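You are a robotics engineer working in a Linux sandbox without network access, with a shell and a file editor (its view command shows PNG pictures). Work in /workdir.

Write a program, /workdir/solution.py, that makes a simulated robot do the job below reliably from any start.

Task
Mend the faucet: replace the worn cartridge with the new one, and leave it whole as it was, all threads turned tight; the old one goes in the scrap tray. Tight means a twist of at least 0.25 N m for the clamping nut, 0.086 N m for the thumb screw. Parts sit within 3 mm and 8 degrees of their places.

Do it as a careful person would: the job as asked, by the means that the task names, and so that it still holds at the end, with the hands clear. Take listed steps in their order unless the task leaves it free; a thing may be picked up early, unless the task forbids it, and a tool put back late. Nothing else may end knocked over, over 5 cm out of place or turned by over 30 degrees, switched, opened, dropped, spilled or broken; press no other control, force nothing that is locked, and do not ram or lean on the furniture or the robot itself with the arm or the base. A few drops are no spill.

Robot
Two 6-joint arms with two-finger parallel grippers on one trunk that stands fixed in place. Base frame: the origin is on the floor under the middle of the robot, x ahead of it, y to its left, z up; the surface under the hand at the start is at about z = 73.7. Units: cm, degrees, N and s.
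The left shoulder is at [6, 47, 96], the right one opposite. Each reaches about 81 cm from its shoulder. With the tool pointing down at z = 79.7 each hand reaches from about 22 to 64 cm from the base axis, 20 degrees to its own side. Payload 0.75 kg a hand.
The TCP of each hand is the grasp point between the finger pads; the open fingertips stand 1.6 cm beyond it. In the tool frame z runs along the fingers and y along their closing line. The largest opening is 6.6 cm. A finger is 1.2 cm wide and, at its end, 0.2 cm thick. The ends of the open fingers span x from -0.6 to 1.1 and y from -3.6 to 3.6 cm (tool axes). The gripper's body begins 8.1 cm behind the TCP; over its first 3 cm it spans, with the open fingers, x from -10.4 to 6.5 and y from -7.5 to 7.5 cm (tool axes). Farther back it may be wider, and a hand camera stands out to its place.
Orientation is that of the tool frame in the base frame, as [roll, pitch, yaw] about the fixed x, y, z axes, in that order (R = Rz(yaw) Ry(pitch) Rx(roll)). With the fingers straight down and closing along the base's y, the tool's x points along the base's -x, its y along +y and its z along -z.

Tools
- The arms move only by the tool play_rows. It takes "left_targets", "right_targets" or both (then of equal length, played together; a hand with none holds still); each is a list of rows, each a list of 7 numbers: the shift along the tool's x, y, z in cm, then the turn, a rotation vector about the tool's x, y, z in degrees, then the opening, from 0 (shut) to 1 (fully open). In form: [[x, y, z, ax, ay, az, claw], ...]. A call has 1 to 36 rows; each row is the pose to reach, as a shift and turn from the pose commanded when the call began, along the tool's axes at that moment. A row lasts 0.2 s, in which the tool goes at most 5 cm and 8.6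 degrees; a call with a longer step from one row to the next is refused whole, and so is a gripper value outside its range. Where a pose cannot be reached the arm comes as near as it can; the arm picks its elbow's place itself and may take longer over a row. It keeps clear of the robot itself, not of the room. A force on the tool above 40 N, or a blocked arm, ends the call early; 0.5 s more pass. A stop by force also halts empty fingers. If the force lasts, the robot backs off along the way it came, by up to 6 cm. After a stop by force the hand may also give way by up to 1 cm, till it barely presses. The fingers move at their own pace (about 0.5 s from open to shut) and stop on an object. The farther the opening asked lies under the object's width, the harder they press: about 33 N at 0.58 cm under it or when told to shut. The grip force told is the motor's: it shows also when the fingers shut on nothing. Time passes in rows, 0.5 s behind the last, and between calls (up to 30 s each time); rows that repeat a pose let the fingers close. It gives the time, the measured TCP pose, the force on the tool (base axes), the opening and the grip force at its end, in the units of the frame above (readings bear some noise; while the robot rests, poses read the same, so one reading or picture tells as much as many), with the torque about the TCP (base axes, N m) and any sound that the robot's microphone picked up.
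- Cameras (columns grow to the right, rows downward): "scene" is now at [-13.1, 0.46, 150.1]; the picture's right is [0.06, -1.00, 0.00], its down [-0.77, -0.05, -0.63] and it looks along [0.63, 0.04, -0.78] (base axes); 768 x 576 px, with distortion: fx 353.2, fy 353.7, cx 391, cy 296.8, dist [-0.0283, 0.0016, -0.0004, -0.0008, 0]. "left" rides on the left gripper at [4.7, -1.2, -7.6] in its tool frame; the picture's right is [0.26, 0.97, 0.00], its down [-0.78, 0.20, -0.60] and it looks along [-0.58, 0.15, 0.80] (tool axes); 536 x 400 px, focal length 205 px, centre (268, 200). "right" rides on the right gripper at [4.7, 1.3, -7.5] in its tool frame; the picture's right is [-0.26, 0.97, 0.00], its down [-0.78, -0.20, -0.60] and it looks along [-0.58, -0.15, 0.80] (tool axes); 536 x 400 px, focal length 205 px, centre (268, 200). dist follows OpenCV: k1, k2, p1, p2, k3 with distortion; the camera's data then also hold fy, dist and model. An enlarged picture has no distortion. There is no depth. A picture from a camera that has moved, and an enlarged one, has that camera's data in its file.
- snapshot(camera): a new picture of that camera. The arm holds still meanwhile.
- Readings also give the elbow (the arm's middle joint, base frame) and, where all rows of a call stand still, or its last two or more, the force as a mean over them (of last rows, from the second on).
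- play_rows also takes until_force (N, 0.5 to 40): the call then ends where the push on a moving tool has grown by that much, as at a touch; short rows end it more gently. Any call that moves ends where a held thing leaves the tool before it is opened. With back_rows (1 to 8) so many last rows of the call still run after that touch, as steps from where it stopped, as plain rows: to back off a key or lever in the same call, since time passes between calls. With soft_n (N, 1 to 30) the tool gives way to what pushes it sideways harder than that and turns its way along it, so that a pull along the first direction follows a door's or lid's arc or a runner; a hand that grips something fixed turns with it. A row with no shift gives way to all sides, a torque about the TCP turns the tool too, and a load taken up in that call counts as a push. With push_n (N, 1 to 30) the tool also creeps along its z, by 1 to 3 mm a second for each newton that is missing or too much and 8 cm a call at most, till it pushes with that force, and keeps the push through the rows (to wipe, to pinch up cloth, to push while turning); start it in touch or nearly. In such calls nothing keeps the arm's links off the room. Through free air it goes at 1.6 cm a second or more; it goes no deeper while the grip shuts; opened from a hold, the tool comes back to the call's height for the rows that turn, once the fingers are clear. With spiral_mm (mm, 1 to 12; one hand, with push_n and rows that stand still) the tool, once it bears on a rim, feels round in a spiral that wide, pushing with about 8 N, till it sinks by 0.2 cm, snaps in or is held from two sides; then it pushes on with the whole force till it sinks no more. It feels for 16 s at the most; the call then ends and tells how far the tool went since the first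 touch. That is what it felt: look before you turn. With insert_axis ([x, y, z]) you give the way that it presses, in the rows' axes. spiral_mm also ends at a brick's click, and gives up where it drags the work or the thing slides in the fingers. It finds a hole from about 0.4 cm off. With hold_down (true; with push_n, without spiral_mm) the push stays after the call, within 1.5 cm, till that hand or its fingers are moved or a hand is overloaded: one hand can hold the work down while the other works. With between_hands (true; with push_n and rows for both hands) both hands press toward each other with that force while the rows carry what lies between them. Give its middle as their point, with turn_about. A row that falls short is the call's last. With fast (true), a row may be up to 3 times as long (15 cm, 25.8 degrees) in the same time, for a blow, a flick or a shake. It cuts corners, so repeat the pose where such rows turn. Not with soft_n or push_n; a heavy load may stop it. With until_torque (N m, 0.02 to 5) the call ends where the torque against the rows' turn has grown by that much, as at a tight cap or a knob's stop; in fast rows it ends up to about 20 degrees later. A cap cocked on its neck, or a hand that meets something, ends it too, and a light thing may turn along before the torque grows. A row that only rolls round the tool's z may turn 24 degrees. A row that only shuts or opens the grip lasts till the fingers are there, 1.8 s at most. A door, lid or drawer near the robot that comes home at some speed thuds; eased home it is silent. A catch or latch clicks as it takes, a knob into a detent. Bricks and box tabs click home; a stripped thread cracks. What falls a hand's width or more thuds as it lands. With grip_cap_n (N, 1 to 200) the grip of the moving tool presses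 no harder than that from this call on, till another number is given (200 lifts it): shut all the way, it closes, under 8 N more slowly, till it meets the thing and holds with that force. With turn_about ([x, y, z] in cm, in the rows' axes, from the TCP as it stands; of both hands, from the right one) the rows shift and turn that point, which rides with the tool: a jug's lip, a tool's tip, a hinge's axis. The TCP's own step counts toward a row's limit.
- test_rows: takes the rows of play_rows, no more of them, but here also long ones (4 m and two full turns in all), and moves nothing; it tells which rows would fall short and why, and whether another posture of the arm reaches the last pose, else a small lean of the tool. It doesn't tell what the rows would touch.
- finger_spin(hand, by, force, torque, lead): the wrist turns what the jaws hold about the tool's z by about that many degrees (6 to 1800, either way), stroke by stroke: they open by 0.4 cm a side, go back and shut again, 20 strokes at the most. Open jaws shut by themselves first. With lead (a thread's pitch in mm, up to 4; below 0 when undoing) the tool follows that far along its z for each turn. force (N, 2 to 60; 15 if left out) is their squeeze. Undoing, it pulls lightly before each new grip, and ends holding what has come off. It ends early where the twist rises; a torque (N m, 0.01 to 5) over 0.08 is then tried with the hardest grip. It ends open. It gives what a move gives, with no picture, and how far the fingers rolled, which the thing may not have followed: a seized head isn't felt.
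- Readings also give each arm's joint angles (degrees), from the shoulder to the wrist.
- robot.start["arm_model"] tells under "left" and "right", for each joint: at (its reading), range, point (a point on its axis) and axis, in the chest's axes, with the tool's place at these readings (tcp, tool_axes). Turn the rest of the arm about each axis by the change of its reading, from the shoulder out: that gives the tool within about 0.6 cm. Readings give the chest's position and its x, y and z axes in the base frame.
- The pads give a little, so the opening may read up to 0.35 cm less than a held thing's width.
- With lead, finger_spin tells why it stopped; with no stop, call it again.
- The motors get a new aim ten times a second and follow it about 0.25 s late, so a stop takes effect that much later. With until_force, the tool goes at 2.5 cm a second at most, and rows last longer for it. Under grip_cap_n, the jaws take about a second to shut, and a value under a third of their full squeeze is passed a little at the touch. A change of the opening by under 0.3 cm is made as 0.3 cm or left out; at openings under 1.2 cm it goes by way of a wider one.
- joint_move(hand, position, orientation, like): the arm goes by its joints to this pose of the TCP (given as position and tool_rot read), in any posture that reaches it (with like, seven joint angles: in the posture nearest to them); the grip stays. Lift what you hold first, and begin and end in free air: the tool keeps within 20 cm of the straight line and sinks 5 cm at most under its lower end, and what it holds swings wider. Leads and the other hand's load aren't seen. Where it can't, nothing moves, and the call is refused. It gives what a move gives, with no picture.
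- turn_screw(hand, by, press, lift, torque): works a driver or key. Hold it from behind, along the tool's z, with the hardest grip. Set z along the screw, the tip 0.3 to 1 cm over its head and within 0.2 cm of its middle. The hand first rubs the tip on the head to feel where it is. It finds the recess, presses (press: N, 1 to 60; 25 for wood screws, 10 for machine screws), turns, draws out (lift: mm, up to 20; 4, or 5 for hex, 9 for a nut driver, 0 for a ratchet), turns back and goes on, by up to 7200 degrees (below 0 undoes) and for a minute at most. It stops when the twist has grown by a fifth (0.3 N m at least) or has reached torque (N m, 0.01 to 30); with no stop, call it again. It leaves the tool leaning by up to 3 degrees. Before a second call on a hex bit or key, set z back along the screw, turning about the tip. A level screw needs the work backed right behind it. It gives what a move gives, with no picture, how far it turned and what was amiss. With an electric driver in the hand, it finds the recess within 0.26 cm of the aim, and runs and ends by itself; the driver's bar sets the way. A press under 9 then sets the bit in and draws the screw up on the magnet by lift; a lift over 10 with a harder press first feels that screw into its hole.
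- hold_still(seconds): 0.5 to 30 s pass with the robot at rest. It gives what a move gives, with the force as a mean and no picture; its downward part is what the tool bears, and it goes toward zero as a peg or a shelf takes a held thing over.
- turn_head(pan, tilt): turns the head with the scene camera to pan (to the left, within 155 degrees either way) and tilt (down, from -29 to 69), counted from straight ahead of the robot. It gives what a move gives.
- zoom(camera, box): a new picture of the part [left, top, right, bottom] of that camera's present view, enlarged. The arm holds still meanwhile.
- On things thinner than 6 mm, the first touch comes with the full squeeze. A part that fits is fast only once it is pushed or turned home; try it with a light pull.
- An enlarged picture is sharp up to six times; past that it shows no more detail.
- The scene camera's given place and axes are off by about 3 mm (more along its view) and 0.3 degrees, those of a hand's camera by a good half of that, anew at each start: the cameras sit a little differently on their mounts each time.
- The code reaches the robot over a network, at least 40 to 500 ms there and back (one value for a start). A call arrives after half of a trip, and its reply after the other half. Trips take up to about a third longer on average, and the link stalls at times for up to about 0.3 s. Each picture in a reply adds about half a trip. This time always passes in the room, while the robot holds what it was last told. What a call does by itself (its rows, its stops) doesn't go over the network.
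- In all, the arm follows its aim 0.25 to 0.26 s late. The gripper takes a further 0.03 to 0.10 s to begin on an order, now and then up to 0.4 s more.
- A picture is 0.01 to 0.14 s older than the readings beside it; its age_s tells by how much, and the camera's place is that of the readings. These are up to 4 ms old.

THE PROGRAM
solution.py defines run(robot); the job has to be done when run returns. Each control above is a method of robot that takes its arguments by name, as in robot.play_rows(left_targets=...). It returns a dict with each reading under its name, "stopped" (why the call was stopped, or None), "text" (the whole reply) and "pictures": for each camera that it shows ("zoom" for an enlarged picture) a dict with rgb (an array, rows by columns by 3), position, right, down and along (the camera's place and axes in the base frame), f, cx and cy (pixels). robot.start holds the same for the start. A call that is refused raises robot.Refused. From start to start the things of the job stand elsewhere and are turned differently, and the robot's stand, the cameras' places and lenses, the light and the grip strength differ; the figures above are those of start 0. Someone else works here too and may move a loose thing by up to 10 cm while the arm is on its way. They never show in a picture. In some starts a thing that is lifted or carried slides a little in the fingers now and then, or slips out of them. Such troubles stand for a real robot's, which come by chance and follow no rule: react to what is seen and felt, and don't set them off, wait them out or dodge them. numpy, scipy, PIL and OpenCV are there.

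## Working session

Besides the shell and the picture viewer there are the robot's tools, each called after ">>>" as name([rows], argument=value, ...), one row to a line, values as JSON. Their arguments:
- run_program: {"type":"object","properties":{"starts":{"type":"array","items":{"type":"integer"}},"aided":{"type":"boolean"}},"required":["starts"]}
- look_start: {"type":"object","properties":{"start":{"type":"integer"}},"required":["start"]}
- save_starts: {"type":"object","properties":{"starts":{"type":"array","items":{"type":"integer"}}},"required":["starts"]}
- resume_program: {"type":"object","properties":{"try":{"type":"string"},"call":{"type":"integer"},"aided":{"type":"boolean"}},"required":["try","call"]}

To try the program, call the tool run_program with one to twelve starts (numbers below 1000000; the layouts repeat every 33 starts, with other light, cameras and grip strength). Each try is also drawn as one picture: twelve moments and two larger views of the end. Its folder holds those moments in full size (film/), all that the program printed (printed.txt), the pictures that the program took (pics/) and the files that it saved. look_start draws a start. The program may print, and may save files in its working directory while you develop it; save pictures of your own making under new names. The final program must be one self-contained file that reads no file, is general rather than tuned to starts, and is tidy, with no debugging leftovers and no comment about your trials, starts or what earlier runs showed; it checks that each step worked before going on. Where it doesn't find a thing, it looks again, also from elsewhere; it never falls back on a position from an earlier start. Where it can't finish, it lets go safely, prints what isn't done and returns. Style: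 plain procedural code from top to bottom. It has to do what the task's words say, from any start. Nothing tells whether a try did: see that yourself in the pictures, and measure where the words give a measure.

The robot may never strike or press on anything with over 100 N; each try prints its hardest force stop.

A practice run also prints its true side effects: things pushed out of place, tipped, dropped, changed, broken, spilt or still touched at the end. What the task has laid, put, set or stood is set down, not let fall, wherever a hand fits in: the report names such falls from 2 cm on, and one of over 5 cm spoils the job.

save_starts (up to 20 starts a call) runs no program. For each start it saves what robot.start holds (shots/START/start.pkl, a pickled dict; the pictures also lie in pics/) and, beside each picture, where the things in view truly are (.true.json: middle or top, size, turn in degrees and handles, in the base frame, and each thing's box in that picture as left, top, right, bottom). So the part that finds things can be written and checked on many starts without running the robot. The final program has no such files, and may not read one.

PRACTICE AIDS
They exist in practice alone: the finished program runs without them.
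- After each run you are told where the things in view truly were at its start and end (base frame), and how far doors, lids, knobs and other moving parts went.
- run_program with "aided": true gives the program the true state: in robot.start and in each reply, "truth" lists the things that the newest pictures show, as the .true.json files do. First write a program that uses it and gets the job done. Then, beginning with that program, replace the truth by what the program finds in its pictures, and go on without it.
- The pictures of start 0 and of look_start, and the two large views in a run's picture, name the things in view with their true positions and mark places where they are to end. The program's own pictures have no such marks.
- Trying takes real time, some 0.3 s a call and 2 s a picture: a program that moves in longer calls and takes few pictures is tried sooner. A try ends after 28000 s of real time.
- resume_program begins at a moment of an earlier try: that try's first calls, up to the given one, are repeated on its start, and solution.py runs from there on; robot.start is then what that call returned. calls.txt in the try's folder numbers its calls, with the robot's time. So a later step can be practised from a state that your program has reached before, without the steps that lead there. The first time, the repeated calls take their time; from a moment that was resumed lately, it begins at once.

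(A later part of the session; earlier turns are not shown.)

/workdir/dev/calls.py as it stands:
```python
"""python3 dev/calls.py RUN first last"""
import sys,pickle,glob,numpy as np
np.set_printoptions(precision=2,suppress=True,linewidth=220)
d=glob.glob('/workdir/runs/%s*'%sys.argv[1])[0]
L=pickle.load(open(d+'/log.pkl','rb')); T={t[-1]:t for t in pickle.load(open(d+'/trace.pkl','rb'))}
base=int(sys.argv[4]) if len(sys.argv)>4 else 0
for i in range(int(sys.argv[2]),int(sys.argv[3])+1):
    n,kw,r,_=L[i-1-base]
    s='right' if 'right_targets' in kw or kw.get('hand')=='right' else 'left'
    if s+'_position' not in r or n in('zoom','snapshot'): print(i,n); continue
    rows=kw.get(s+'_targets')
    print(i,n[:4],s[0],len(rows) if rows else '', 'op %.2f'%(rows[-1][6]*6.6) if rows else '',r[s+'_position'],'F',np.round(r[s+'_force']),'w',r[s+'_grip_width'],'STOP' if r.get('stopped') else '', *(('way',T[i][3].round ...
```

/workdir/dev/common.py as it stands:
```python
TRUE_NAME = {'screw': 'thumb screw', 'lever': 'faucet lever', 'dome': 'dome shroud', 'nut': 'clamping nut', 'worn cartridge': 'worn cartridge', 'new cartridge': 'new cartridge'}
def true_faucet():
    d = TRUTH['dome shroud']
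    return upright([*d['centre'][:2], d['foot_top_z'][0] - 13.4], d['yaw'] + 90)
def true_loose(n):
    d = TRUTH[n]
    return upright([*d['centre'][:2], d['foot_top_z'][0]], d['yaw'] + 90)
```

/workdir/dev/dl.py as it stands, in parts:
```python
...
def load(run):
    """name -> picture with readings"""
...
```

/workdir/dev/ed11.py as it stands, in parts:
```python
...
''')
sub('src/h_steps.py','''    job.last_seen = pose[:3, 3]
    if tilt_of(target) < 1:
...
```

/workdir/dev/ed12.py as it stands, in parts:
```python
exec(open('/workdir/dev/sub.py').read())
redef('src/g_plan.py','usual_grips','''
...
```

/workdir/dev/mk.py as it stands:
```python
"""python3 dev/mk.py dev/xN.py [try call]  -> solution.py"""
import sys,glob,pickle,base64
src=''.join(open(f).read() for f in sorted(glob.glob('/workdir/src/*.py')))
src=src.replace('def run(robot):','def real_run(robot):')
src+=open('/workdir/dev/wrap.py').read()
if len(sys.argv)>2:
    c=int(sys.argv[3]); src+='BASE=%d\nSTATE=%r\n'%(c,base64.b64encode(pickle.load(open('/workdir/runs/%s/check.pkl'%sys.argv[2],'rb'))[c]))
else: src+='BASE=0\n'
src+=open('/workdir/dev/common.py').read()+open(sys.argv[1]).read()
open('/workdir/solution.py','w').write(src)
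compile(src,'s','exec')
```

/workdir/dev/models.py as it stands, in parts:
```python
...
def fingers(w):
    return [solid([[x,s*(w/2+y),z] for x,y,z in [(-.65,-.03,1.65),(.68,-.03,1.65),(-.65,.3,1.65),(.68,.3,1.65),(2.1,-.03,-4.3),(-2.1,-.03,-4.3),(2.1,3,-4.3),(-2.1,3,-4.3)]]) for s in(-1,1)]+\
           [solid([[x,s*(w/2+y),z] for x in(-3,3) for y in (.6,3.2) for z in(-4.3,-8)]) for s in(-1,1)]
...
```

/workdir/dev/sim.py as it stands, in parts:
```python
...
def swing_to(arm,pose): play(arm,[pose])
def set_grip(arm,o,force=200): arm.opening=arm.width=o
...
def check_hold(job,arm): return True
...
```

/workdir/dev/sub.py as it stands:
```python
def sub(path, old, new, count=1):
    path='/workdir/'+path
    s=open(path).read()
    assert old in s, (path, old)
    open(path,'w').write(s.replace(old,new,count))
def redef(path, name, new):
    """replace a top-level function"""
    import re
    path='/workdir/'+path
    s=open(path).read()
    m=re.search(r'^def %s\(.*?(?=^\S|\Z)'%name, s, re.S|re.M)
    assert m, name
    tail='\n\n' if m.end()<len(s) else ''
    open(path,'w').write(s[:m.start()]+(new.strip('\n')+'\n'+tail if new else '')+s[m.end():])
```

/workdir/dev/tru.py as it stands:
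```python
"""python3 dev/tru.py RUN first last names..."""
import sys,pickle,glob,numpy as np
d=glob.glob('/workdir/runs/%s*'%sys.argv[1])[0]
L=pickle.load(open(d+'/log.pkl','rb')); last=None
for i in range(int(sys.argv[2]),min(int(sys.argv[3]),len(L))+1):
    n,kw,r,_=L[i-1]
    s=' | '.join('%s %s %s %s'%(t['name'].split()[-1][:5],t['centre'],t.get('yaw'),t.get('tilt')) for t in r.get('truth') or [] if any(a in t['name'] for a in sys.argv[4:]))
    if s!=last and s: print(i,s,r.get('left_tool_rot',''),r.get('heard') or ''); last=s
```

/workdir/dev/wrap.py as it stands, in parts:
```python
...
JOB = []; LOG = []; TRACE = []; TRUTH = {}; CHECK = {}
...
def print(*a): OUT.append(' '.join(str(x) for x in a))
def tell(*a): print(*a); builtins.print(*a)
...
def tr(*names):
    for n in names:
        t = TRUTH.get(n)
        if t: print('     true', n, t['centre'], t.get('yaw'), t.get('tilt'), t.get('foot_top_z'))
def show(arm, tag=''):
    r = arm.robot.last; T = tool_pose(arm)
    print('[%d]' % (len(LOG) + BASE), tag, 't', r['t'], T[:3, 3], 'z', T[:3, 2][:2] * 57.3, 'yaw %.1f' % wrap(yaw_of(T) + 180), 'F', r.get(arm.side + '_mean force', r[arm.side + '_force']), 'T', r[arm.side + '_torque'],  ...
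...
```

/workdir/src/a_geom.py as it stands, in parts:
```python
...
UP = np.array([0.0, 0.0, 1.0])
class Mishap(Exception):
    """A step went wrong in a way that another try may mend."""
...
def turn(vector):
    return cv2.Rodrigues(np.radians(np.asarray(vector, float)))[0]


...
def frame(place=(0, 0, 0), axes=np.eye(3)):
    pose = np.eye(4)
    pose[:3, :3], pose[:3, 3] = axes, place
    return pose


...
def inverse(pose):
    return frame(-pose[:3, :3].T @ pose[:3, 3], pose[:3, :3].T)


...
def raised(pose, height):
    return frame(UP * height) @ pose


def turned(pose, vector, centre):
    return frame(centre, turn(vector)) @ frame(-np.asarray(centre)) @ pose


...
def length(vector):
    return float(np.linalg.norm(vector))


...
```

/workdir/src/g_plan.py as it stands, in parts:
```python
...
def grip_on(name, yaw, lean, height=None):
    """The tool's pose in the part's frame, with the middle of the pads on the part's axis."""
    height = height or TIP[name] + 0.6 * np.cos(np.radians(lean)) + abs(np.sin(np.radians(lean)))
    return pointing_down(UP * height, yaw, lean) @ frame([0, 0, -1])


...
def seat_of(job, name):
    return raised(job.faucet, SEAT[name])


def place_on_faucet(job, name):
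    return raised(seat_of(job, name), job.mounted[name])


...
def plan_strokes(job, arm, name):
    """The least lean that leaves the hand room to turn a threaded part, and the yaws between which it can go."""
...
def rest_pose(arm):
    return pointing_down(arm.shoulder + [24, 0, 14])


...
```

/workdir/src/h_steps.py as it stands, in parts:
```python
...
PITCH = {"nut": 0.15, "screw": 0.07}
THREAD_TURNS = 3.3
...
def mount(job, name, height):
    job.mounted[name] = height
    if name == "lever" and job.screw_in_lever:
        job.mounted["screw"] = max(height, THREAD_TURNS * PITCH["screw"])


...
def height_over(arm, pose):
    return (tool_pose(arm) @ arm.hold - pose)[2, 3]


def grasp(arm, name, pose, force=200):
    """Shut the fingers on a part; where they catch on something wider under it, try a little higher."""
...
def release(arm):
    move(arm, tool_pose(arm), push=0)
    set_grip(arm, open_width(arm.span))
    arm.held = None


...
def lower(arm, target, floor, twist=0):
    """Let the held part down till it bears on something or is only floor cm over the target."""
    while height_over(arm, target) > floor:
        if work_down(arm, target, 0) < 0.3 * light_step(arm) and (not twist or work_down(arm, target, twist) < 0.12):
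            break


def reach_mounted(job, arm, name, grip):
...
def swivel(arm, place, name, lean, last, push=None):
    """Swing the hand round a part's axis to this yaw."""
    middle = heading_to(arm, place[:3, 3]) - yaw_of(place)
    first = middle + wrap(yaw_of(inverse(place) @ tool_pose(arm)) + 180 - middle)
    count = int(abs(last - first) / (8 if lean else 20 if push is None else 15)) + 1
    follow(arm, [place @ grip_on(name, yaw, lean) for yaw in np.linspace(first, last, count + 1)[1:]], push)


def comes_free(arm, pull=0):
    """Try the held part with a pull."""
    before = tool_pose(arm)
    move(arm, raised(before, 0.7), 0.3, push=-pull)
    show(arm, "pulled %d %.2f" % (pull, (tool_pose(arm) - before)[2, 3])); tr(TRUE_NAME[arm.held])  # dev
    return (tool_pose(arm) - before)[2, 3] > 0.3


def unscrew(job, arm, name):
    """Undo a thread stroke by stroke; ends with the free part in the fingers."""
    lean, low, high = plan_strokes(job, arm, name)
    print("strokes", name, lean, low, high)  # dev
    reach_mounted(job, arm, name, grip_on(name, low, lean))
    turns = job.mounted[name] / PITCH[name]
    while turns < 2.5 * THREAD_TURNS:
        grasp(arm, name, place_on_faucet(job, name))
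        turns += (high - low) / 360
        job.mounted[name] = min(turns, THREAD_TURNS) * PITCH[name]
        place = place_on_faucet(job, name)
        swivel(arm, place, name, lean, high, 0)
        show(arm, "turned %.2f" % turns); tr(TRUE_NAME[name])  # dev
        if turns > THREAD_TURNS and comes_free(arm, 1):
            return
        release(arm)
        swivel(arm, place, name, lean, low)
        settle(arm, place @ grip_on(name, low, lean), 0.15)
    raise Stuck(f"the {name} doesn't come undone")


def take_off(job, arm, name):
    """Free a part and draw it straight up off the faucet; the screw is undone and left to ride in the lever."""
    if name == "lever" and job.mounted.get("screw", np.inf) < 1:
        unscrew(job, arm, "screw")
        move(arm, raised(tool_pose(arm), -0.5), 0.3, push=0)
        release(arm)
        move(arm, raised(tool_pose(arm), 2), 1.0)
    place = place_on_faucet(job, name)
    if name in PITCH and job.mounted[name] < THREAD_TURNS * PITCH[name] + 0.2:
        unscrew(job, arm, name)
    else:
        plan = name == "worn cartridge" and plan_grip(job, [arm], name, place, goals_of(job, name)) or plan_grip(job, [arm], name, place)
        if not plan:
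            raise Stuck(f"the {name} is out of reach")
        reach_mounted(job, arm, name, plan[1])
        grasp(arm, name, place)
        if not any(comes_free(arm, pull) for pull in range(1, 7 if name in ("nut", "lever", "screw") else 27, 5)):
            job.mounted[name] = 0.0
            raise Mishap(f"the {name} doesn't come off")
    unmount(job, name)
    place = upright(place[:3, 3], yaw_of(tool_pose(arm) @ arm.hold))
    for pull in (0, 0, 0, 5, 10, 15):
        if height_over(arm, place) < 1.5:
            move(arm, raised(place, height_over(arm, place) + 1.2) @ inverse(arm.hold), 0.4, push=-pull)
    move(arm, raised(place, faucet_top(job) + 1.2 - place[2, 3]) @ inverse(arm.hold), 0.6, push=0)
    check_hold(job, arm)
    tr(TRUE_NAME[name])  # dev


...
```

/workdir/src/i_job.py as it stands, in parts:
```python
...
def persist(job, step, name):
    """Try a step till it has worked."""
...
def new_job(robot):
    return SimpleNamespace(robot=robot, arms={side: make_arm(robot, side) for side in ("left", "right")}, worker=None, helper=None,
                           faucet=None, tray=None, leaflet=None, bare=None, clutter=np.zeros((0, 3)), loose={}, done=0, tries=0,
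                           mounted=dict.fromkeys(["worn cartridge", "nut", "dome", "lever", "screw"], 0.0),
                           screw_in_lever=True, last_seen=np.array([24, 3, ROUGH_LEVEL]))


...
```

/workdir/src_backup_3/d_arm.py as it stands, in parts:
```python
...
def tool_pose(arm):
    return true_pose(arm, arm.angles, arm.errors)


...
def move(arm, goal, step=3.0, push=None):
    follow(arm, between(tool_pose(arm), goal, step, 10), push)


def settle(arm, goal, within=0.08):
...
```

```bash
cd /workdir && python3 dev/tru.py 039_start24 54 62 "thumb screw" "faucet lever" | cut -c1-130;  python3 dev/calls.py 039_start24 57 63 | cut -c1-100; python3 - <<'EOF'
import pickle
L=pickle.load(open('/workdir/runs/039_start24/log.pkl','rb'))
for i in (59,60,61): print(i+1,L[i][2]['text'][:420].replace('\n',' | '))
EOF
python3 dev/tru.py 039_start27 130 136 "thumb screw" "faucet lever" | cut -c1-130; python3 dev/calls.py 039_start27 134 136 | cut -c1-100;python3 dev/calls.py 039_start26 200 203 | cut -c1-100; python3 dev/calls.py 039_start32 112 114 | cut -c1-100
```

```text
54 lever [37.1, 9.8, 93.2] -82.0 0 | screw [40.4, 10.2, 94.4] -82.0 0 [-177.4, -1.7, -138.0] 
58 lever [37.1, 9.8, 93.1] -82.0 2 | screw [40.5, 10.2, 94.7] 98.0 0 [-177.0, -1.7, -137.9] 
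59 lever [37.1, 9.7, 93.2] -82.0 1 | screw [40.6, 10.0, 95.7] 98.0 1 [-176.6, -1.7, -138.0] 
60 lever [37.1, 9.7, 93.2] -82.0 1 | screw [40.7, 9.9, 95.4] 98.0 1 [-176.5, -1.7, -138.0] 
61 lever [37.1, 9.7, 93.1] -82.0 3 | screw [40.7, 9.9, 95.7] 98.0 1 [-176.3, -1.7, -138.0] 
62 lever [37.1, 9.7, 93.1] -82.0 3 | screw [42.4, -2.6, 76.2] 145.0 157 [-176.3, -1.7, -138.0] thud, thud
57 play l 2 op 0.00 [40.04, 9.64, 96.23] F [ 3. -4.  1.] w 1.66 
58 play l 14 op 0.00 [39.99, 9.53, 96.52] F [-3.  4. -0.] w 1.66  way [ 0.6  0.6 -1.  -1.   1.  -1. 
59 play l 4 op 0.00 [40.13, 9.38, 97.54] F [ 1. -2. -6.] w 1.66  way [-0. -1. -1.  0.  1. -0.] miss 
60 play l 3 op 0.00 [40.23, 9.25, 97.26] F [ 0. -1.  4.] w 1.66  way [-0.  1.  1. -0. -1.  0.] miss 
61 play l 2 op 0.00 [40.28, 9.23, 97.54] F [-2.  2. -0.] w 1.66  way [ 0.  0. -0.  0.  0.  0.] miss 
62 play l 2 op 3.24 [40.29, 9.23, 97.56] F [-8.  8. -4.] w 3.24 
63 play l 3 op 3.24 [40.4, 9.14, 99.93] F [-1.  0. -4.] w 3.24  way [ 0.  -1.  -1.   0.   1.  -0.2] 
60 t: 112.2 | left_position: [40.23, 9.25, 97.26] | left_tool_rot: [-176.5, -1.7, -138.0] | left_force: [0.3, -1.2, 4.0] | left_torque: [0.17, 0.29, 0.0] | left_grip_width: 1.66 | left_grasp_force: 32.8 | left_joint angles: [47.1, 29.1, 0.0, 65.0, 1.8, 82.4, 88.9] | left_elbow: [19.49, 32.51, 119.29] | right_position: [29.96, -47.06, 110.32] | right_tool_rot: [-179.8, 0.4, 180.0] | right_force: [6.5, 0.1, 4.6] | right_torque: [-0.07, 0.22, -0.
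61 t: 113.4 | left_position: [40.28, 9.23, 97.54] | left_tool_rot: [-176.3, -1.7, -138.0] | left_force: [-2.3, 2.1, -0.3] | left_torque: [0.23, 0.08, -0.03] | left_grip_width: 1.66 | left_grasp_force: 33.0 | left_joint angles: [47.1, 29.1, 0.0, 64.5, 1.8, 82.8, 88.9] | left_elbow: [19.49, 32.51, 119.29] | right_position: [29.96, -47.06, 110.32] | right_tool_rot: [-179.8, 0.4, 180.0] | right_force: [5.9, 0.7, 4.3] | right_torque: [-0.07, 0.26, 
62 t: 114.8 | left_position: [40.29, 9.23, 97.56] | left_tool_rot: [-176.3, -1.7, -138.0] | left_force: [-7.7, 8.2, -4.1] | left_mean force: [-6.46, 7.0, -3.4] | left_torque: [-0.3, -0.09, 0.02] | left_grip_width: 3.24 | left_grasp_force: 0.1 | left_joint angles: [47.1, 29.1, 0.0, 64.5, 1.8, 82.8, 88.9] | left_elbow: [19.49, 32.51, 119.29] | right_position: [29.96, -47.06, 110.32] | right_tool_rot: [-179.8, 0.4, 180.0] | right_force: [6.8, 0.6
130 lever [37.3, 10.2, 92.0] -55.0 1 | screw [40.1, 12.2, 93.2] 125.0 0  
131 lever [37.3, 10.2, 92.9] -55.0 1 | screw [40.1, 12.1, 93.9] 125.0 1 [178.1, -5.6, -172.0] 
132 lever [37.3, 10.2, 92.7] -55.0 1 | screw [40.1, 12.2, 93.7] 125.0 1 [178.2, -5.5, -171.7] 
133 lever [37.3, 10.2, 92.5] -55.0 0 | screw [40.1, 12.1, 93.5] 125.0 0 [178.5, -5.3, -171.6] 
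134 lever [37.3, 10.2, 92.0] -55.0 0 | screw [40.1, 12.2, 93.2] 125.0 0 [178.6, -5.2, -171.7] 
136 lever [37.3, 10.3, 92.7] -56.0 1 | screw [40.1, 12.1, 93.6] 124.0 1 [177.9, -6.5, -173.2] 
134 play l 4 op 0.00 [40.05, 12.4, 92.85] F [ 6. -5. 13.] w 3.7  way [ 0.1  1.   1.  -0.4 -1.   1. ]
135 zoom
136 play l 4 op 0.00 [40.06, 12.36, 93.52] F [-9.  8. -5.] w 3.7  way [ 1.  1. -1. -1.  1.  1.] miss
200 play l 3 op 0.00 [37.64, 23.21, 94.84] F [-6.  3. 10.] w 3.7  way [ 1.   1.   0.4  0.8 -1.  -1. 
201 play l 3 op 0.00 [37.65, 23.21, 94.83] F [-2. -0. 16.] w 3.7  way [ 1.   1.   1.   0.8 -1.  -1. 
202 zoom
203 play l 4 op 0.00 [37.56, 23.26, 95.09] F [  7.  -5. -20.] w 3.7  way [-1. -1. -1.  1.  1. -1.] m
112 play l 2 op 0.00 [41.29, 12.97, 93.59] F [ 13. -12.   4.] w 3.75  way [-1.  -0.1  1.  -0.1 -0.3 
113 zoom
114 play l 4 op 0.00 [41.39, 12.83, 94.09] F [-10.   8.  -5.] w 3.75  way [ 1.  1. -1. -1.  1. -1.] 
```

```bash
cd /workdir && cat > dev/ed13.py <<'EOF'
exec(open('/workdir/dev/sub.py').read())
redef('src/h_steps.py','unscrew','''
def unscrew(job, arm, name):
    """Undo a thread stroke by stroke; ends with the part in the fingers."""
    lean, low, high = plan_strokes(job, arm, name)
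    print("strokes", name, lean, low, high)  # dev
    reach_mounted(job, arm, name, grip_on(name, low, lean))
    turns = job.mounted[name] / PITCH[name]
    while True:
        grasp(arm, name, place_on_faucet(job, name))
        turns += (high - low) / 360
        job.mounted[name] = max(job.mounted[name], min(turns, THREAD_TURNS) * PITCH[name])
        place = place_on_faucet(job, name)
        swivel(arm, place, name, lean, high, 0)
        show(arm, "turned %.2f" % turns); tr(TRUE_NAME[name])  # dev
        if turns > THREAD_TURNS:
            return
        release(arm)
        swivel(arm, place, name, lean, low)
        settle(arm, place @ grip_on(name, low, lean), 0.15)
''')
sub('src/h_steps.py','''        move(arm, raised(tool_pose(arm), -0.5), 0.3, push=0)
''','')
sub('src/h_steps.py','''        if not any(comes_free(arm, pull) for pull in range(1, 7 if name in ("nut", "lever", "screw") else 27, 5)):
            job.mounted[name] = 0.0
            raise Mishap(f"the {name} doesn't come off")
''','''    if not any(comes_free(arm, pull) for pull in range(1, 7 if name in ("nut", "lever", "screw") else 27, 5)):
        job.mounted[name] = 0.0
        raise Mishap(f"the {name} doesn't come off")
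''')
sub('src/h_steps.py','def comes_free(arm, pull=0):','def comes_free(arm, pull):')
EOF
python3 dev/ed13.py
cat > dev/x16.py <<'EOF'
def main(robot):
    job = new_job(robot); JOB[:] = [job]
    for arm in job.arms.values(): swing_to(arm, rest_pose(arm))
    s0 = np.array(TRUTH['thumb screw']['centre']); l0 = TRUTH['faucet lever']['centre'][2]
    persist(job, survey, 'new cartridge')
    arm = job.worker; rng = np.random.default_rng(int(s0[0] * 100))
    def st():
        s, l = (TRUTH[n] for n in ('thumb screw', 'faucet lever'))
        return '%.1f/%d(%d,%d,%d)/%d' % (l['centre'][2] - l0, l['tilt'], *np.round((np.array(s['centre']) - s0) * 10), s['tilt'])
    target = seat_of(job, 'lever')
    for k in range(N):
        if not arm.held:
            persist(job, lambda job, name: take_off(job, arm, name) or True, 'lever')
            settle(arm, raised(target, 2.4) @ inverse(arm.hold))
            lower(arm, target, 1.4, 6)
        d = rng.choice([0, 0.15, 0.3]); a = rng.integers(0, 360); step = 0.55; t = rng.choice([3, 5, 7]); b = rng.choice([90, 270, 90, 270, 0, 180])
        aside = target @ turned(frame(d * turn([0, 0, -a])[0]), t * turn([0, 0, -b])[0], UP * 0.7); out = []
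        move(arm, raised(target, 1.3) @ inverse(arm.hold), 0.4, push=0)
        if height_over(arm, target) < 0.45:
            tell('caught', k, st()); release(arm); mount(job, 'lever', 0); continue
        move(arm, raised(aside, 1.1) @ inverse(arm.hold), 0.4, push=0); out.append(st())
        for h in np.arange(1.1 - step, -0.2, -step):
            move(arm, raised(aside, h) @ inverse(arm.hold), 0.3, push=0); out.append(st())
        s = np.array(TRUTH['thumb screw']['centre']) - s0
        print(k, len(LOG), d, a, t, b, ' '.join(out))
        if length(s[:2]) > 0.35 or s[2] > 0.7:
            tell(k, len(LOG), d, a, t, b, ' '.join(out))
            if length(s[:2]) > 1.2: break
        check_hold(job, arm)
    tell('cycles', k)
N = 40
EOF
python3 dev/mk.py dev/x16.py
```

```text
(no output)
```

>>> run_program(starts=[32,24,26,27], aided=true)

```text
start 32: the program ran to its end; ended at 206 s after 135 calls; force stops 0; side effects: tp shroud is still touched; tp lever is still touched; picture: runs/040_start32/film.png
truly, at the start (base frame, cm): new cartridge middle [44.0, -3.5, 77.2], turned -154.0 degrees; faucet lever middle [37.8, 13.2, 92.6], turned -96.0 degrees; dome shroud middle [41.1, 12.9, 89.0], turned -96.0 degrees; thumb screw middle [41.1, 12.9, 93.6], turned -96.0 degrees; scrap top [31.5, -15.3, 74.3], turned -82.0 degrees; scrap tray middle [31.5, -15.3, 75.3], turned -82.0 degrees; drilled block middle [28.1, 34.3, 75.0], turned -96.0 degrees; leaflet middle [63.3, -10.5, 87.1], turned -94.0 degrees
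truly, at the end (base frame, cm): new cartridge middle [44.0, -3.5, 77.2], turned -154.0 degrees; faucet lever middle [37.8, 13.2, 92.6], turned -96.0 degrees; dome shroud middle [41.1, 12.9, 89.0], turned -96.0 degrees; thumb screw middle [53.1, 4.6, 74.8], turned -165.0 degrees; scrap top [31.5, -15.3, 74.3], turned -82.0 degrees; drilled block middle [28.1, 34.3, 75.0], turned -96.0 degrees; leaflet middle [63.3, -10.5, 87.1], turned -94.0 degrees; scrap tray middle [31.5, -15.3, 75.3], turned -82.0 degrees; dehumidifier switch middle [42.5, -48.5, 73.1], turned to -0.0 degrees (shut 0.0, open 50.0)
truly, parts that move: dehumidifier switch turns from 0 (shut) to 50 (open) degrees: -0 at the start, -0 to -0 on the way, -0 at the end
1 85 0.3 248 7 270 0.5/4(-6,1,9)/21 0.4/4(-6,1,8)/9 0.5/1(-4,1,7)/1
2 90 0.15 324 3 0 1.3/3(-3,0,15)/2 0.9/3(-3,0,11)/2 0.5/3(-3,0,7)/2
3 95 0.15 161 3 90 1.4/2(-3,2,17)/1 0.7/1(-3,2,10)/1 0.4/1(-3,1,7)/1
4 100 0.3 316 5 180 0.2/5(-5,2,7)/5 0.2/5(-4,3,7)/5 0.3/3(-3,2,7)/3
5 105 0.3 140 3 180 0.9/3(-4,3,14)/4 0.7/3(-4,3,12)/4 0.3/3(-4,3,8)/4
6 110 0.3 223 7 0 1.0/8(-5,-2,15)/8 0.7/8(-4,-2,13)/7 0.7/7(-4,-2,12)/7
7 115 0.0 248 5 270 0.4/1(-4,1,10)/1 0.1/1(-4,1,7)/1 0.1/0(-3,1,7)/0
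8 120 0.0 67 5 180 0.6/7(-2,4,10)/7 0.6/7(-2,4,10)/7 0.5/7(-3,4,10)/7
9 125 0.0 212 3 180 0.6/4(-3,4,12)/5 0.5/4(-3,4,11)/5 0.4/4(-3,4,10)/5
10 130 0.15 66 3 0 1.0/4(-5,2,18)/4 0.7/4(-5,2,15)/4 0.2/3(-5,1,10)/2
11 135 0.15 280 3 270 0.7/2(119,-83,-188)/90 0.5/2(120,-83,-188)/90 0.0/2(120,-83,-188)/90
cycles 11
calls 135 pictures 25 real 286 s

start 24: the program ran to its end; ended at 381 s after 270 calls; force stops 3, the hardest at 40 N; side effects: tp lever is still touched; picture: runs/040_start24/film.png
truly, at the start (base frame, cm): new cartridge middle [34.2, -6.4, 77.8], turned 149.0 degrees; faucet lever middle [37.1, 9.8, 93.2], turned -82.0 degrees; dome shroud middle [40.4, 10.2, 89.6], turned -82.0 degrees; thumb screw middle [40.4, 10.2, 94.2], turned -82.0 degrees; scrap top [42.9, -21.7, 74.9], turned 8.0 degrees; drilled block middle [22.8, 28.0, 75.6], turned -82.0 degrees; scrap tray middle [42.9, -21.7, 75.9], turned 8.0 degrees
truly, at the end (base frame, cm): new cartridge middle [34.2, -6.4, 77.8], turned 149.0 degrees; faucet lever middle [36.2, 10.2, 92.0], turned -90.0 degrees; dome shroud middle [40.4, 10.2, 89.6], turned -81.0 degrees; thumb screw middle [38.0, 11.7, 94.8], turned 93.0 degrees; scrap top [42.9, -21.7, 74.9], turned 8.0 degrees; leaflet middle [64.2, -0.4, 87.7], turned -84.0 degrees; drilled block middle [22.8, 28.0, 75.6], turned -82.0 degrees; scrap tray middle [42.9, -21.7, 75.9], turned 8.0 degrees
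5 107 0.3 354 7 0 1.3/7(1,-2,13)/7 1.0/7(1,-2,10)/7 0.8/6(1,-1,8)/6
8 122 0.15 61 7 180 1.0/6(-1,1,10)/6 0.9/6(0,1,8)/6 0.8/5(0,1,7)/5
9 127 0.15 171 5 90 1.4/5(2,0,11)/5 1.0/5(2,0,7)/5 0.3/0(0,4,4)/3
10 132 0.15 114 5 270 0.5/6(-1,5,7)/6 0.5/6(-1,5,7)/5 0.5/6(-1,5,7)/6
11 137 0.15 101 7 270 0.6/7(-2,4,10)/7 0.6/7(-2,5,9)/7 0.4/5(-1,4,7)/5
12 142 0.15 15 7 270 0.6/8(-2,3,11)/8 0.5/6(-1,3,9)/6 0.4/5(-1,3,7)/5
13 147 0.3 344 5 90 0.7/10(-2,6,11)/10 0.6/8(-2,5,9)/8 0.5/7(-1,5,7)/7
14 152 0.0 32 5 270 0.7/10(-3,4,12)/10 0.5/6(-1,4,8)/6 0.5/5(-1,4,7)/4
15 157 0.15 156 3 180 0.7/7(-1,6,9)/7 0.7/4(0,5,8)/4 0.6/5(-1,5,7)/5
16 162 0.15 343 7 180 0.7/6(0,6,8)/7 0.7/6(0,6,8)/6 0.7/6(0,6,8)/6
17 167 0.3 105 3 90 0.9/6(-1,5,11)/6 0.8/1(0,5,7)/2 0.8/1(0,4,7)/1
18 172 0.0 302 5 180 0.7/7(-1,6,8)/7 0.7/7(-1,6,8)/7 0.7/6(0,6,8)/6
19 177 0.3 315 3 90 0.7/2(1,4,8)/3 0.6/4(0,5,7)/4 0.7/3(0,5,7)/3
20 183 0.0 14 7 270 0.6/5(-1,4,8)/4 0.6/4(-1,4,8)/4 0.5/5(-1,4,7)/5
21 188 0.15 172 7 270 0.5/6(-1,3,8)/6 0.5/5(-1,3,8)/5 0.4/5(-1,3,7)/5
22 193 0.15 328 3 90 1.1/1(0,4,10)/1 0.7/0(0,4,7)/0 0.7/0(0,4,7)/2
23 198 0.15 341 7 270 0.5/6(-1,3,8)/6 0.5/6(-1,3,8)/6 0.5/6(-1,3,8)/6
24 204 0.0 198 5 0 0.5/6(-1,3,9)/6 0.5/6(-1,3,8)/6 0.9/5(0,3,10)/4
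25 209 0.0 143 7 180 0.8/7(0,6,9)/7 0.8/7(0,6,9)/7 0.8/6(0,6,9)/6
26 214 0.15 30 5 270 0.5/5(-1,3,8)/5 0.5/5(-1,3,8)/5 0.5/5(-1,3,8)/5
27 219 0.3 27 5 90 1.1/2(1,5,9)/2 1.1/3(1,4,9)/3 1.0/3(1,5,8)/3
28 224 0.0 233 7 180 0.8/7(0,6,9)/6 0.8/7(0,6,9)/7 0.8/6(0,6,9)/7
29 229 0.3 57 7 90 1.4/6(2,5,10)/6 0.9/5(0,6,10)/6 1.2/4(1,5,10)/4
30 234 0.0 81 5 90 1.0/3(1,5,10)/4 1.1/2(0,5,10)/2 1.3/5(2,5,9)/6
31 239 0.15 70 5 90 1.0/3(0,5,10)/3 1.1/2(1,5,10)/2 1.0/2(1,5,9)/2
32 244 0.3 155 5 270 0.7/6(-2,4,10)/5 0.6/4(-1,4,8)/4 0.6/4(-1,4,8)/4
33 249 0.15 332 3 270 0.5/6(-1,4,8)/6 0.5/6(-1,4,8)/6 0.5/6(-1,4,8)/6
34 254 0.3 182 5 0 1.0/4(0,3,9)/4 1.0/6(1,3,9)/6 0.7/3(0,4,9)/3
35 259 0.0 229 3 180 1.0/2(1,5,9)/3 1.1/3(1,4,9)/3 1.0/2(1,5,8)/2
36 264 0.0 260 3 180 0.8/4(0,5,9)/4 0.7/5(-1,5,8)/5 0.7/5(-1,5,8)/5
37 270 0.15 131 5 90 0.6/9(-2,5,9)/8 0.7/6(-1,5,9)/7 -0.1/33(-19,13,12)/33
cycles 37
calls 270 pictures 51 real 724 s

start 26: the program ran to its end; ended at 187 s after 128 calls; force stops 0; side effects: tp lever is still touched; picture: runs/040_start26/film.png
truly, at the start (base frame, cm): new cartridge middle [31.4, 3.0, 78.1], turned 100.0 degrees; faucet lever middle [34.5, 23.0, 93.6], turned -83.0 degrees; dome shroud middle [37.8, 23.4, 90.0], turned -83.0 degrees; thumb screw middle [37.8, 23.4, 94.5], turned -83.0 degrees; scrap top [39.6, -8.6, 75.2], turned 7.0 degrees; drilled block middle [20.5, 41.5, 75.9], turned -83.0 degrees
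truly, at the end (base frame, cm): new cartridge middle [31.4, 3.0, 78.1], turned 100.0 degrees; faucet lever middle [34.5, 22.9, 93.4], turned -83.0 degrees; dome shroud middle [37.8, 23.4, 90.0], turned -83.0 degrees; thumb screw middle [33.6, 18.7, 82.0], turned 17.0 degrees; worn cartridge middle [37.8, 23.4, 90.7], turned -83.0 degrees; scrap top [39.6, -8.6, 75.2], turned 7.0 degrees; drilled block middle [20.5, 41.5, 75.9], turned -83.0 degrees; leaflet middle [66.0, 5.1, 88.1], turned -75.0 degrees; scrap tray middle [39.6, -8.6, 76.2], turned 7.0 degrees; dehumidifier switch middle [52.5, -36.3, 74.0], turned to -0.0 degrees (shut 0.0, open 50.0)
truly, parts that move: dehumidifier switch turns from 0 (shut) to 50 (open) degrees: -0 at the start, -0 to -0 on the way, -0 at the end
caught 3 0.4/3(-2,-1,4)/4
[98] MISHAP the screw slipped out of the fingers
4 128 0.15 336 3 270 1.0/3(-42,-47,-125)/90 0.4/3(-42,-47,-125)/90 -0.2/3(-42,-47,-125)/90
cycles 4
calls 128 pictures 21 real 221 s

start 27: the program ran to its end; ended at 381 s after 275 calls; force stops 0; side effects: tp shroud is still touched; tp lever is still touched; picture: runs/040_start27/film.png
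truly, at the start (base frame, cm): new cartridge middle [43.1, -11.7, 76.5], turned 33.0 degrees; faucet lever middle [37.3, 10.3, 92.0], turned -56.0 degrees; dome shroud middle [40.1, 12.2, 88.4], turned -56.0 degrees; thumb screw middle [40.1, 12.2, 92.9], turned -56.0 degrees; scrap top [53.5, -7.5, 73.6], turned 137.0 degrees; drilled block middle [16.4, 20.3, 74.3], turned -56.0 degrees
truly, at the end (base frame, cm): new cartridge middle [43.1, -11.7, 76.5], turned 33.0 degrees; faucet lever middle [37.3, 10.4, 93.3], turned -55.0 degrees; dome shroud middle [40.1, 12.2, 88.4], turned -56.0 degrees; thumb screw middle [40.0, 12.8, 93.8], turned 120.0 degrees; scrap top [53.5, -7.5, 73.6], turned 137.0 degrees; scrap tray middle [53.5, -7.5, 74.6], turned 137.0 degrees; drilled block middle [16.4, 20.3, 74.3], turned -56.0 degrees; leaflet middle [72.9, 4.9, 86.5], turned -54.0 degrees
5 180 0.7/4(-2,4,8)/4 0.8/3(-2,4,8)/3 0.7/3(-2,3,8)/3
5 104 0.15 126 5 270 0.7/7(-4,2,12)/7 0.4/5(-3,2,8)/5 0.4/4(-3,2,8)/4
6 109 0.0 109 7 270 0.6/9(-4,1,12)/9 0.4/6(-3,2,8)/6 0.4/5(-3,2,8)/5
7 114 0.15 212 5 0 0.7/5(-3,2,11)/5 0.4/5(-3,1,8)/5 0.4/5(-3,1,8)/5
8 119 0.0 340 7 90 1.0/4(-2,4,10)/4 0.6/5(-3,4,8)/5 0.7/5(-3,4,8)/5
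9 124 0.3 115 7 90 1.4/5(-1,5,12)/5 1.1/6(-1,5,8)/5 1.0/5(-1,5,8)/5
10 129 0.3 159 7 0 0.7/7(-2,1,11)/7 0.5/6(-2,1,9)/7 0.4/6(-2,1,9)/6
11 134 0.15 315 3 270 0.5/7(-4,2,10)/6 0.4/5(-3,2,8)/5 0.4/6(-3,2,8)/5
12 139 0.15 306 3 0 0.6/5(-3,2,9)/5 0.5/6(-3,2,8)/6 0.4/6(-3,3,8)/6
13 144 0.3 314 7 90 1.0/4(-1,4,9)/4 0.8/6(-3,4,9)/6 0.7/6(-3,4,9)/6
14 149 0.3 199 7 90 1.0/4(-1,4,9)/5 0.9/5(-3,4,9)/5 0.9/5(-2,4,9)/5
15 154 0.0 194 5 270 0.5/6(-4,2,8)/6 0.4/6(-3,3,8)/6 0.4/6(-3,3,8)/6
16 159 0.3 29 5 270 0.4/6(-4,3,8)/6 0.4/6(-4,3,8)/6 0.4/6(-4,3,8)/6
17 164 0.0 79 7 270 0.5/6(-3,1,9)/5 0.5/5(-3,2,9)/6 0.5/5(-3,2,8)/4
18 169 0.0 78 7 0 0.9/1(-2,3,10)/1 0.7/1(-2,3,8)/1 0.6/1(-2,3,8)/1
19 174 0.3 340 5 90 0.9/7(-2,5,9)/7 0.9/6(-2,5,9)/6 0.9/6(-2,5,9)/6
20 179 0.3 242 3 90 0.8/6(-3,5,9)/6 0.9/6(-2,5,9)/6 0.8/6(-2,5,9)/6
21 184 0.15 133 3 270 0.7/3(-3,3,8)/3 0.7/3(-3,4,8)/3 0.7/4(-3,3,8)/4
22 189 0.15 307 7 270 0.4/6(-3,3,8)/6 0.4/6(-3,3,8)/6 0.4/6(-3,3,8)/6
23 194 0.0 253 3 270 0.5/7(-4,3,8)/7 0.5/7(-4,3,8)/7 0.5/6(-3,3,8)/6
24 199 0.15 226 7 270 0.4/6(-3,3,8)/5 0.4/6(-3,3,8)/6 0.4/6(-3,3,8)/5
25 204 0.3 261 7 270 0.4/6(-4,3,8)/6 0.4/6(-3,3,8)/6 0.4/6(-3,3,8)/6
26 209 0.0 13 5 90 1.2/8(-2,6,10)/8 1.2/8(-2,6,10)/8 1.2/8(-1,6,10)/8
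27 214 0.0 41 7 0 0.7/1(-1,3,9)/1 0.5/5(-3,3,8)/4 0.5/4(-3,3,8)/4
28 219 0.15 277 3 0 0.8/4(-3,3,10)/3 0.7/3(-3,3,8)/3 0.6/5(-3,3,8)/4
29 224 0.0 343 5 270 0.5/4(-3,3,8)/3 0.5/6(-3,3,8)/6 0.5/6(-3,3,8)/6
30 229 0.3 67 5 90 1.2/6(-1,5,10)/6 1.2/7(-1,5,9)/7 1.1/7(-1,5,9)/7
31 234 0.0 57 5 0 0.8/1(-2,3,9)/1 0.8/1(-2,3,8)/1 0.8/2(-2,3,8)/2
32 239 0.0 325 5 270 0.5/7(-4,3,8)/7 0.5/7(-4,3,8)/7 0.5/6(-4,3,8)/6
33 244 0.15 287 3 180 0.9/7(-2,5,9)/6 0.9/6(-2,5,9)/7 0.9/6(-2,5,9)/6
34 249 0.0 260 7 90 1.2/7(-1,5,10)/7 1.2/7(-1,5,9)/7 1.2/8(-1,5,9)/8
35 254 0.0 215 3 270 0.6/4(-3,3,8)/4 0.6/5(-3,3,8)/5 0.6/5(-3,3,8)/5
36 259 0.3 245 3 270 0.5/7(-4,3,8)/7 0.4/7(-4,3,8)/6 0.5/6(-4,3,8)/6
37 264 0.0 97 5 270 0.4/6(-4,3,8)/6 0.4/6(-3,3,8)/6 0.5/5(-3,3,8)/6
38 269 0.15 155 5 270 0.4/7(-4,3,8)/6 0.4/6(-3,3,8)/6 0.5/6(-3,3,8)/6
39 274 0.3 127 7 90 1.3/8(-2,6,10)/8 1.3/8(-1,6,9)/8 1.3/8(-1,6,9)/8
cycles 39
calls 275 pictures 54 real 780 s
```

```bash
cd /workdir && cat > dev/x16.py <<'EOF'
def main(robot):
    job = new_job(robot); JOB[:] = [job]
    for arm in job.arms.values(): swing_to(arm, rest_pose(arm))
    s0 = np.array(TRUTH['thumb screw']['centre']); l0 = TRUTH['faucet lever']['centre'][2]
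    mode = MODES[(float(s0[0]), float(s0[1]))]
    persist(job, survey, 'new cartridge')
    arm = job.worker; rng = np.random.default_rng(int(s0[0] * 100))
    def st():
        s, l = (TRUTH[n] for n in ('thumb screw', 'faucet lever'))
        return '%.1f/%d(%d,%d,%d)/%d' % (l['centre'][2] - l0, l['tilt'], *np.round((np.array(s['centre']) - s0) * 10), s['tilt'])
    target = seat_of(job, 'lever'); stuck = 0
    persist(job, lambda job, name: take_off(job, arm, name) or True, 'lever')
    hold = arm.hold
    settle(arm, raised(target, 2.4) @ inverse(arm.hold))
    lower(arm, target, 1.4, 6)
    for k in range(N):
        d = rng.choice([0, 0.15, 0.3]); a = rng.integers(0, 360); step = 0.12 if mode == 'slow' else 0.55; t = rng.choice([4, 6]); b = rng.choice([90, 270, 90, 270, 0, 180])
        aside = target @ turned(frame(d * turn([0, 0, -a])[0]), t * turn([0, 0, -b])[0], UP * 0.7); out = []
        move(arm, raised(target, 1.3) @ inverse(arm.hold), 0.4, push=0)
        if height_over(arm, target) < 0.9: move(arm, raised(target, 1.3) @ inverse(arm.hold), 0.4, push=-3)
        if height_over(arm, target) < 0.45: tell('caught', k, st()); break
        move(arm, raised(aside, 1.1) @ inverse(arm.hold), 0.4, push=0); out.append(st())
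        if mode == 'drop':
            set_grip(arm, 4.3); out.append(st())
            stuck += TRUTH['faucet lever']['centre'][2] - l0 > 0.25
        else:
            if mode == 'light': set_grip(arm, 0, 4); out.append(st())
            for h in np.arange(1.1 - step, -0.1, -step):
                move(arm, raised(aside, h) @ inverse(arm.hold), 0.3, push=0); out.append(st())
        s = np.array(TRUTH['thumb screw']['centre']) - s0
        print(k, len(LOG), d, a, t, b, ' '.join(out))
        if length(s[:2]) > 0.33 and (s[2] < 0.85 or length(s[:2]) > 0.5):
            tell(k, len(LOG), d, a, t, b, ' '.join(out)); break
        if mode == 'drop':
            here = raised(target, max(s[2] - 0.25, 0)); set_grip(arm, 5)
            settle(arm, here @ inverse(hold), 0.15); grasp(arm, 'lever', here)
        else:
            if mode == 'light': move(arm, target @ inverse(hold), 0.3, push=0); set_grip(arm, 0); arm.hold = inverse(tool_pose(arm)) @ target
            check_hold(job, arm)
    tell(mode, 'cycles', k, 'stuck', stuck)
N = 30
MODES = {(41.1, 12.9): 'slow', (40.4, 10.2): 'slow', (37.8, 23.4): 'light', (40.1, 12.2): 'light', (44.1, 15.6): 'drop', (36.4, 21.9): 'drop'}
EOF
python3 dev/mk.py dev/x16.py
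```

```text
(no output)
```

>>> run_program(starts=[32,24,26,27,29,30], aided=true)

```text
start 32: the program ran to its end; ended at 229 s after 158 calls; force stops 0; side effects: tp shroud is still touched; tp lever is still touched; picture: runs/041_start32/film.png
truly, at the start (base frame, cm): new cartridge middle [44.0, -3.5, 77.2], turned -154.0 degrees; faucet lever middle [37.8, 13.2, 92.6], turned -96.0 degrees; dome shroud middle [41.1, 12.9, 89.0], turned -96.0 degrees; thumb screw middle [41.1, 12.9, 93.6], turned -96.0 degrees; scrap top [31.5, -15.3, 74.3], turned -82.0 degrees; scrap tray middle [31.5, -15.3, 75.3], turned -82.0 degrees; drilled block middle [28.1, 34.3, 75.0], turned -96.0 degrees; leaflet middle [63.3, -10.5, 87.1], turned -94.0 degrees
truly, at the end (base frame, cm): new cartridge middle [44.0, -3.5, 77.2], turned -154.0 degrees; faucet lever middle [37.8, 13.2, 93.4], turned -94.0 degrees; dome shroud middle [41.1, 12.9, 89.0], turned -96.0 degrees; thumb screw middle [41.5, 13.1, 94.3], turned 91.0 degrees; scrap top [31.5, -15.3, 74.3], turned -82.0 degrees; drilled block middle [28.1, 34.3, 75.0], turned -96.0 degrees; leaflet middle [63.3, -10.5, 87.1], turned -94.0 degrees; scrap tray middle [31.5, -15.3, 75.3], turned -82.0 degrees; dehumidifier switch middle [42.5, -48.5, 73.1], turned to -0.0 degrees (shut 0.0, open 50.0)
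truly, parts that move: dehumidifier switch turns from 0 (shut) to 50 (open) degrees: -0 at the start, -0 to -0 on the way, -0 at the end
5 158 0.3 140 4 180 0.8/3(3,2,8)/3 0.9/3(4,2,8)/4 0.9/3(4,1,8)/3 0.9/3(4,1,8)/3 0.9/3(4,1,7)/3 0.9/3(4,1,7)/3 0.7/3(3,2,7)/3 0.7/4(3,2,7)/4 0.7/3(4,2,7)/5 0.7/4(4,2,7)/6 0.8/4(4,2,7)/4
slow cycles 5 stuck 0
calls 158 pictures 19 real 340 s

start 24: the program ran to its end; ended at 173 s after 105 calls; force stops 0; side effects: tp shroud is still touched; tp lever is still touched; picture: runs/041_start24/film.png
truly, at the start (base frame, cm): new cartridge middle [34.2, -6.4, 77.8], turned 149.0 degrees; faucet lever middle [37.1, 9.8, 93.2], turned -82.0 degrees; dome shroud middle [40.4, 10.2, 89.6], turned -82.0 degrees; thumb screw middle [40.4, 10.2, 94.2], turned -82.0 degrees; scrap top [42.9, -21.7, 74.9], turned 8.0 degrees; drilled block middle [22.8, 28.0, 75.6], turned -82.0 degrees; scrap tray middle [42.9, -21.7, 75.9], turned 8.0 degrees
truly, at the end (base frame, cm): new cartridge middle [34.2, -6.4, 77.8], turned 149.0 degrees; faucet lever middle [37.1, 9.7, 93.7], turned -80.0 degrees; dome shroud middle [40.4, 10.2, 89.6], turned -82.0 degrees; thumb screw middle [40.1, 10.7, 94.9], turned 95.0 degrees; scrap top [42.9, -21.7, 74.9], turned 8.0 degrees; leaflet middle [64.2, -0.4, 87.7], turned -84.0 degrees; drilled block middle [22.8, 28.0, 75.6], turned -82.0 degrees; scrap tray middle [42.9, -21.7, 75.9], turned 8.0 degrees
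1 105 0.15 19 4 270 0.8/13(-6,6,14)/13 0.8/13(-6,6,14)/14 0.8/13(-6,6,14)/16 0.8/11(-6,6,14)/15 0.8/9(-4,6,12)/10 0.8/8(-4,6,12)/11 0.7/7(-3,5,10)/6 0.7/5(-2,5,8)/6 0.6/5(-2,5,8)/8 0.5/4(-3,5,7)/5 0.5/5(-2,5,7)/6
slow cycles 1 stuck 0
calls 105 pictures 15 real 201 s

start 26: the program ran to its end; ended at 237 s after 185 calls; force stops 0; side effects: tp lever is still touched; picture: runs/041_start26/film.png
truly, at the start (base frame, cm): new cartridge middle [31.4, 3.0, 78.1], turned 100.0 degrees; faucet lever middle [34.5, 23.0, 93.6], turned -83.0 degrees; dome shroud middle [37.8, 23.4, 90.0], turned -83.0 degrees; thumb screw middle [37.8, 23.4, 94.5], turned -83.0 degrees; scrap top [39.6, -8.6, 75.2], turned 7.0 degrees; drilled block middle [20.5, 41.5, 75.9], turned -83.0 degrees
truly, at the end (base frame, cm): new cartridge middle [31.4, 3.0, 78.1], turned 100.0 degrees; faucet lever middle [34.5, 22.9, 93.5], turned -83.0 degrees; dome shroud middle [37.8, 23.4, 90.0], turned -83.0 degrees; thumb screw middle [37.4, 23.6, 94.8], turned 62.0 degrees; scrap top [39.6, -8.6, 75.2], turned 7.0 degrees; drilled block middle [20.5, 41.5, 75.9], turned -83.0 degrees; leaflet middle [66.0, 5.1, 88.1], turned -75.0 degrees; scrap tray middle [39.6, -8.6, 76.2], turned 7.0 degrees
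truly, parts that move: dehumidifier switch turns from 0 (shut) to 50 (open) degrees: -0 at the start, -0 to -0 on the way, -0 at the end
13 185 0.3 11 6 270 0.9/4(0,-1,11)/4 0.7/4(0,-1,10)/4 0.2/4(-1,-1,5)/4 0.0/3(-4,2,3)/3
light cycles 13 stuck 0
calls 185 pictures 27 real 308 s

start 27: the program ran to its end; ended at 191 s after 118 calls; force stops 0; side effects: tp lever is still touched; picture: runs/041_start27/film.png
truly, at the start (base frame, cm): new cartridge middle [43.1, -11.7, 76.5], turned 33.0 degrees; faucet lever middle [37.3, 10.3, 92.0], turned -56.0 degrees; dome shroud middle [40.1, 12.2, 88.4], turned -56.0 degrees; thumb screw middle [40.1, 12.2, 92.9], turned -56.0 degrees; scrap top [53.5, -7.5, 73.6], turned 137.0 degrees; drilled block middle [16.4, 20.3, 74.3], turned -56.0 degrees
truly, at the end (base frame, cm): new cartridge middle [43.1, -11.7, 76.5], turned 33.0 degrees; faucet lever middle [37.4, 10.1, 92.1], turned -52.0 degrees; dome shroud middle [40.1, 12.2, 88.4], turned -56.0 degrees; thumb screw middle [40.1, 12.2, 93.2], turned 140.0 degrees; scrap top [53.5, -7.5, 73.6], turned 137.0 degrees; scrap tray middle [53.5, -7.5, 74.6], turned 137.0 degrees; leaflet middle [72.9, 4.9, 86.5], turned -54.0 degrees
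caught 5 0.1/2(0,0,3)/0
light cycles 5 stuck 0
calls 118 pictures 19 real 222 s

start 29: the program ran to its end; ended at 212 s after 130 calls; force stops 0; side effects: none; picture: runs/041_start29/film.png
truly, at the start (base frame, cm): new cartridge middle [43.4, -1.6, 77.6], turned -123.0 degrees; faucet lever middle [40.9, 15.1, 93.1], turned -80.0 degrees; dome shroud middle [44.1, 15.6, 89.5], turned -80.0 degrees; thumb screw middle [44.1, 15.6, 94.1], turned -80.0 degrees; scrap top [47.5, -16.2, 74.7], turned 10.0 degrees; drilled block middle [26.0, 32.9, 75.4], turned -80.0 degrees; scrap tray middle [47.5, -16.2, 75.7], turned 10.0 degrees
truly, at the end (base frame, cm): new cartridge middle [43.4, -1.6, 77.6], turned -123.0 degrees; faucet lever middle [40.8, 15.1, 92.9], turned -80.0 degrees; dome shroud middle [44.1, 15.6, 89.5], turned -80.0 degrees; thumb screw middle [43.7, 15.6, 94.6], turned 109.0 degrees; scrap top [47.5, -16.2, 74.7], turned 10.0 degrees; drilled block middle [26.0, 32.9, 75.4], turned -80.0 degrees; leaflet middle [72.8, 3.0, 87.6], turned -76.0 degrees; scrap tray middle [47.5, -16.2, 75.7], turned 10.0 degrees
8 130 0.0 75 4 90 1.3/3(2,1,11)/3 -0.2/3(-4,0,5)/26
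drop cycles 8 stuck 0
calls 130 pictures 14 real 214 s

start 30: the program ran to its end; ended at 325 s after 209 calls; force stops 0; side effects: none; picture: runs/041_start30/film.png
truly, at the start (base frame, cm): new cartridge middle [31.3, 4.4, 77.8], turned 120.0 degrees; faucet lever middle [33.1, 21.8, 93.2], turned -88.0 degrees; dome shroud middle [36.4, 21.9, 89.6], turned -88.0 degrees; thumb screw middle [36.4, 21.9, 94.2], turned -88.0 degrees; scrap top [35.4, -10.2, 74.9], turned 2.0 degrees; drilled block middle [20.9, 41.4, 75.6], turned -88.0 degrees
truly, at the end (base frame, cm): new cartridge middle [31.3, 4.4, 77.8], turned 120.0 degrees; faucet lever middle [33.1, 21.8, 93.0], turned -88.0 degrees; dome shroud middle [36.4, 21.9, 89.6], turned -88.0 degrees; thumb screw middle [33.9, 22.2, 94.6], turned -180.0 degrees; scrap top [35.4, -10.2, 74.9], turned 2.0 degrees; leaflet middle [62.6, 12.3, 87.7], turned -84.0 degrees; drilled block middle [20.9, 41.4, 75.6], turned -88.0 degrees; scrap tray middle [35.4, -10.2, 75.9], turned 2.0 degrees; humidity dial middle [47.0, -61.9, 73.5], turned to 0.0 degrees (shut 0.0, open 180.0)
truly, parts that move: dehumidifier switch turns from 0 (shut) to 50 (open) degrees: -0 at the start, -0 to -0 on the way, -0 at the end; humidity dial turns from 0 (shut) to 180 (open) degrees: 0 at the start, 0 to 0 on the way, 0 at the end
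21 209 0.15 261 4 0 0.5/6(0,-3,17)/18 -0.2/3(-25,3,4)/90
drop cycles 21 stuck 0
calls 209 pictures 14 real 319 s
```

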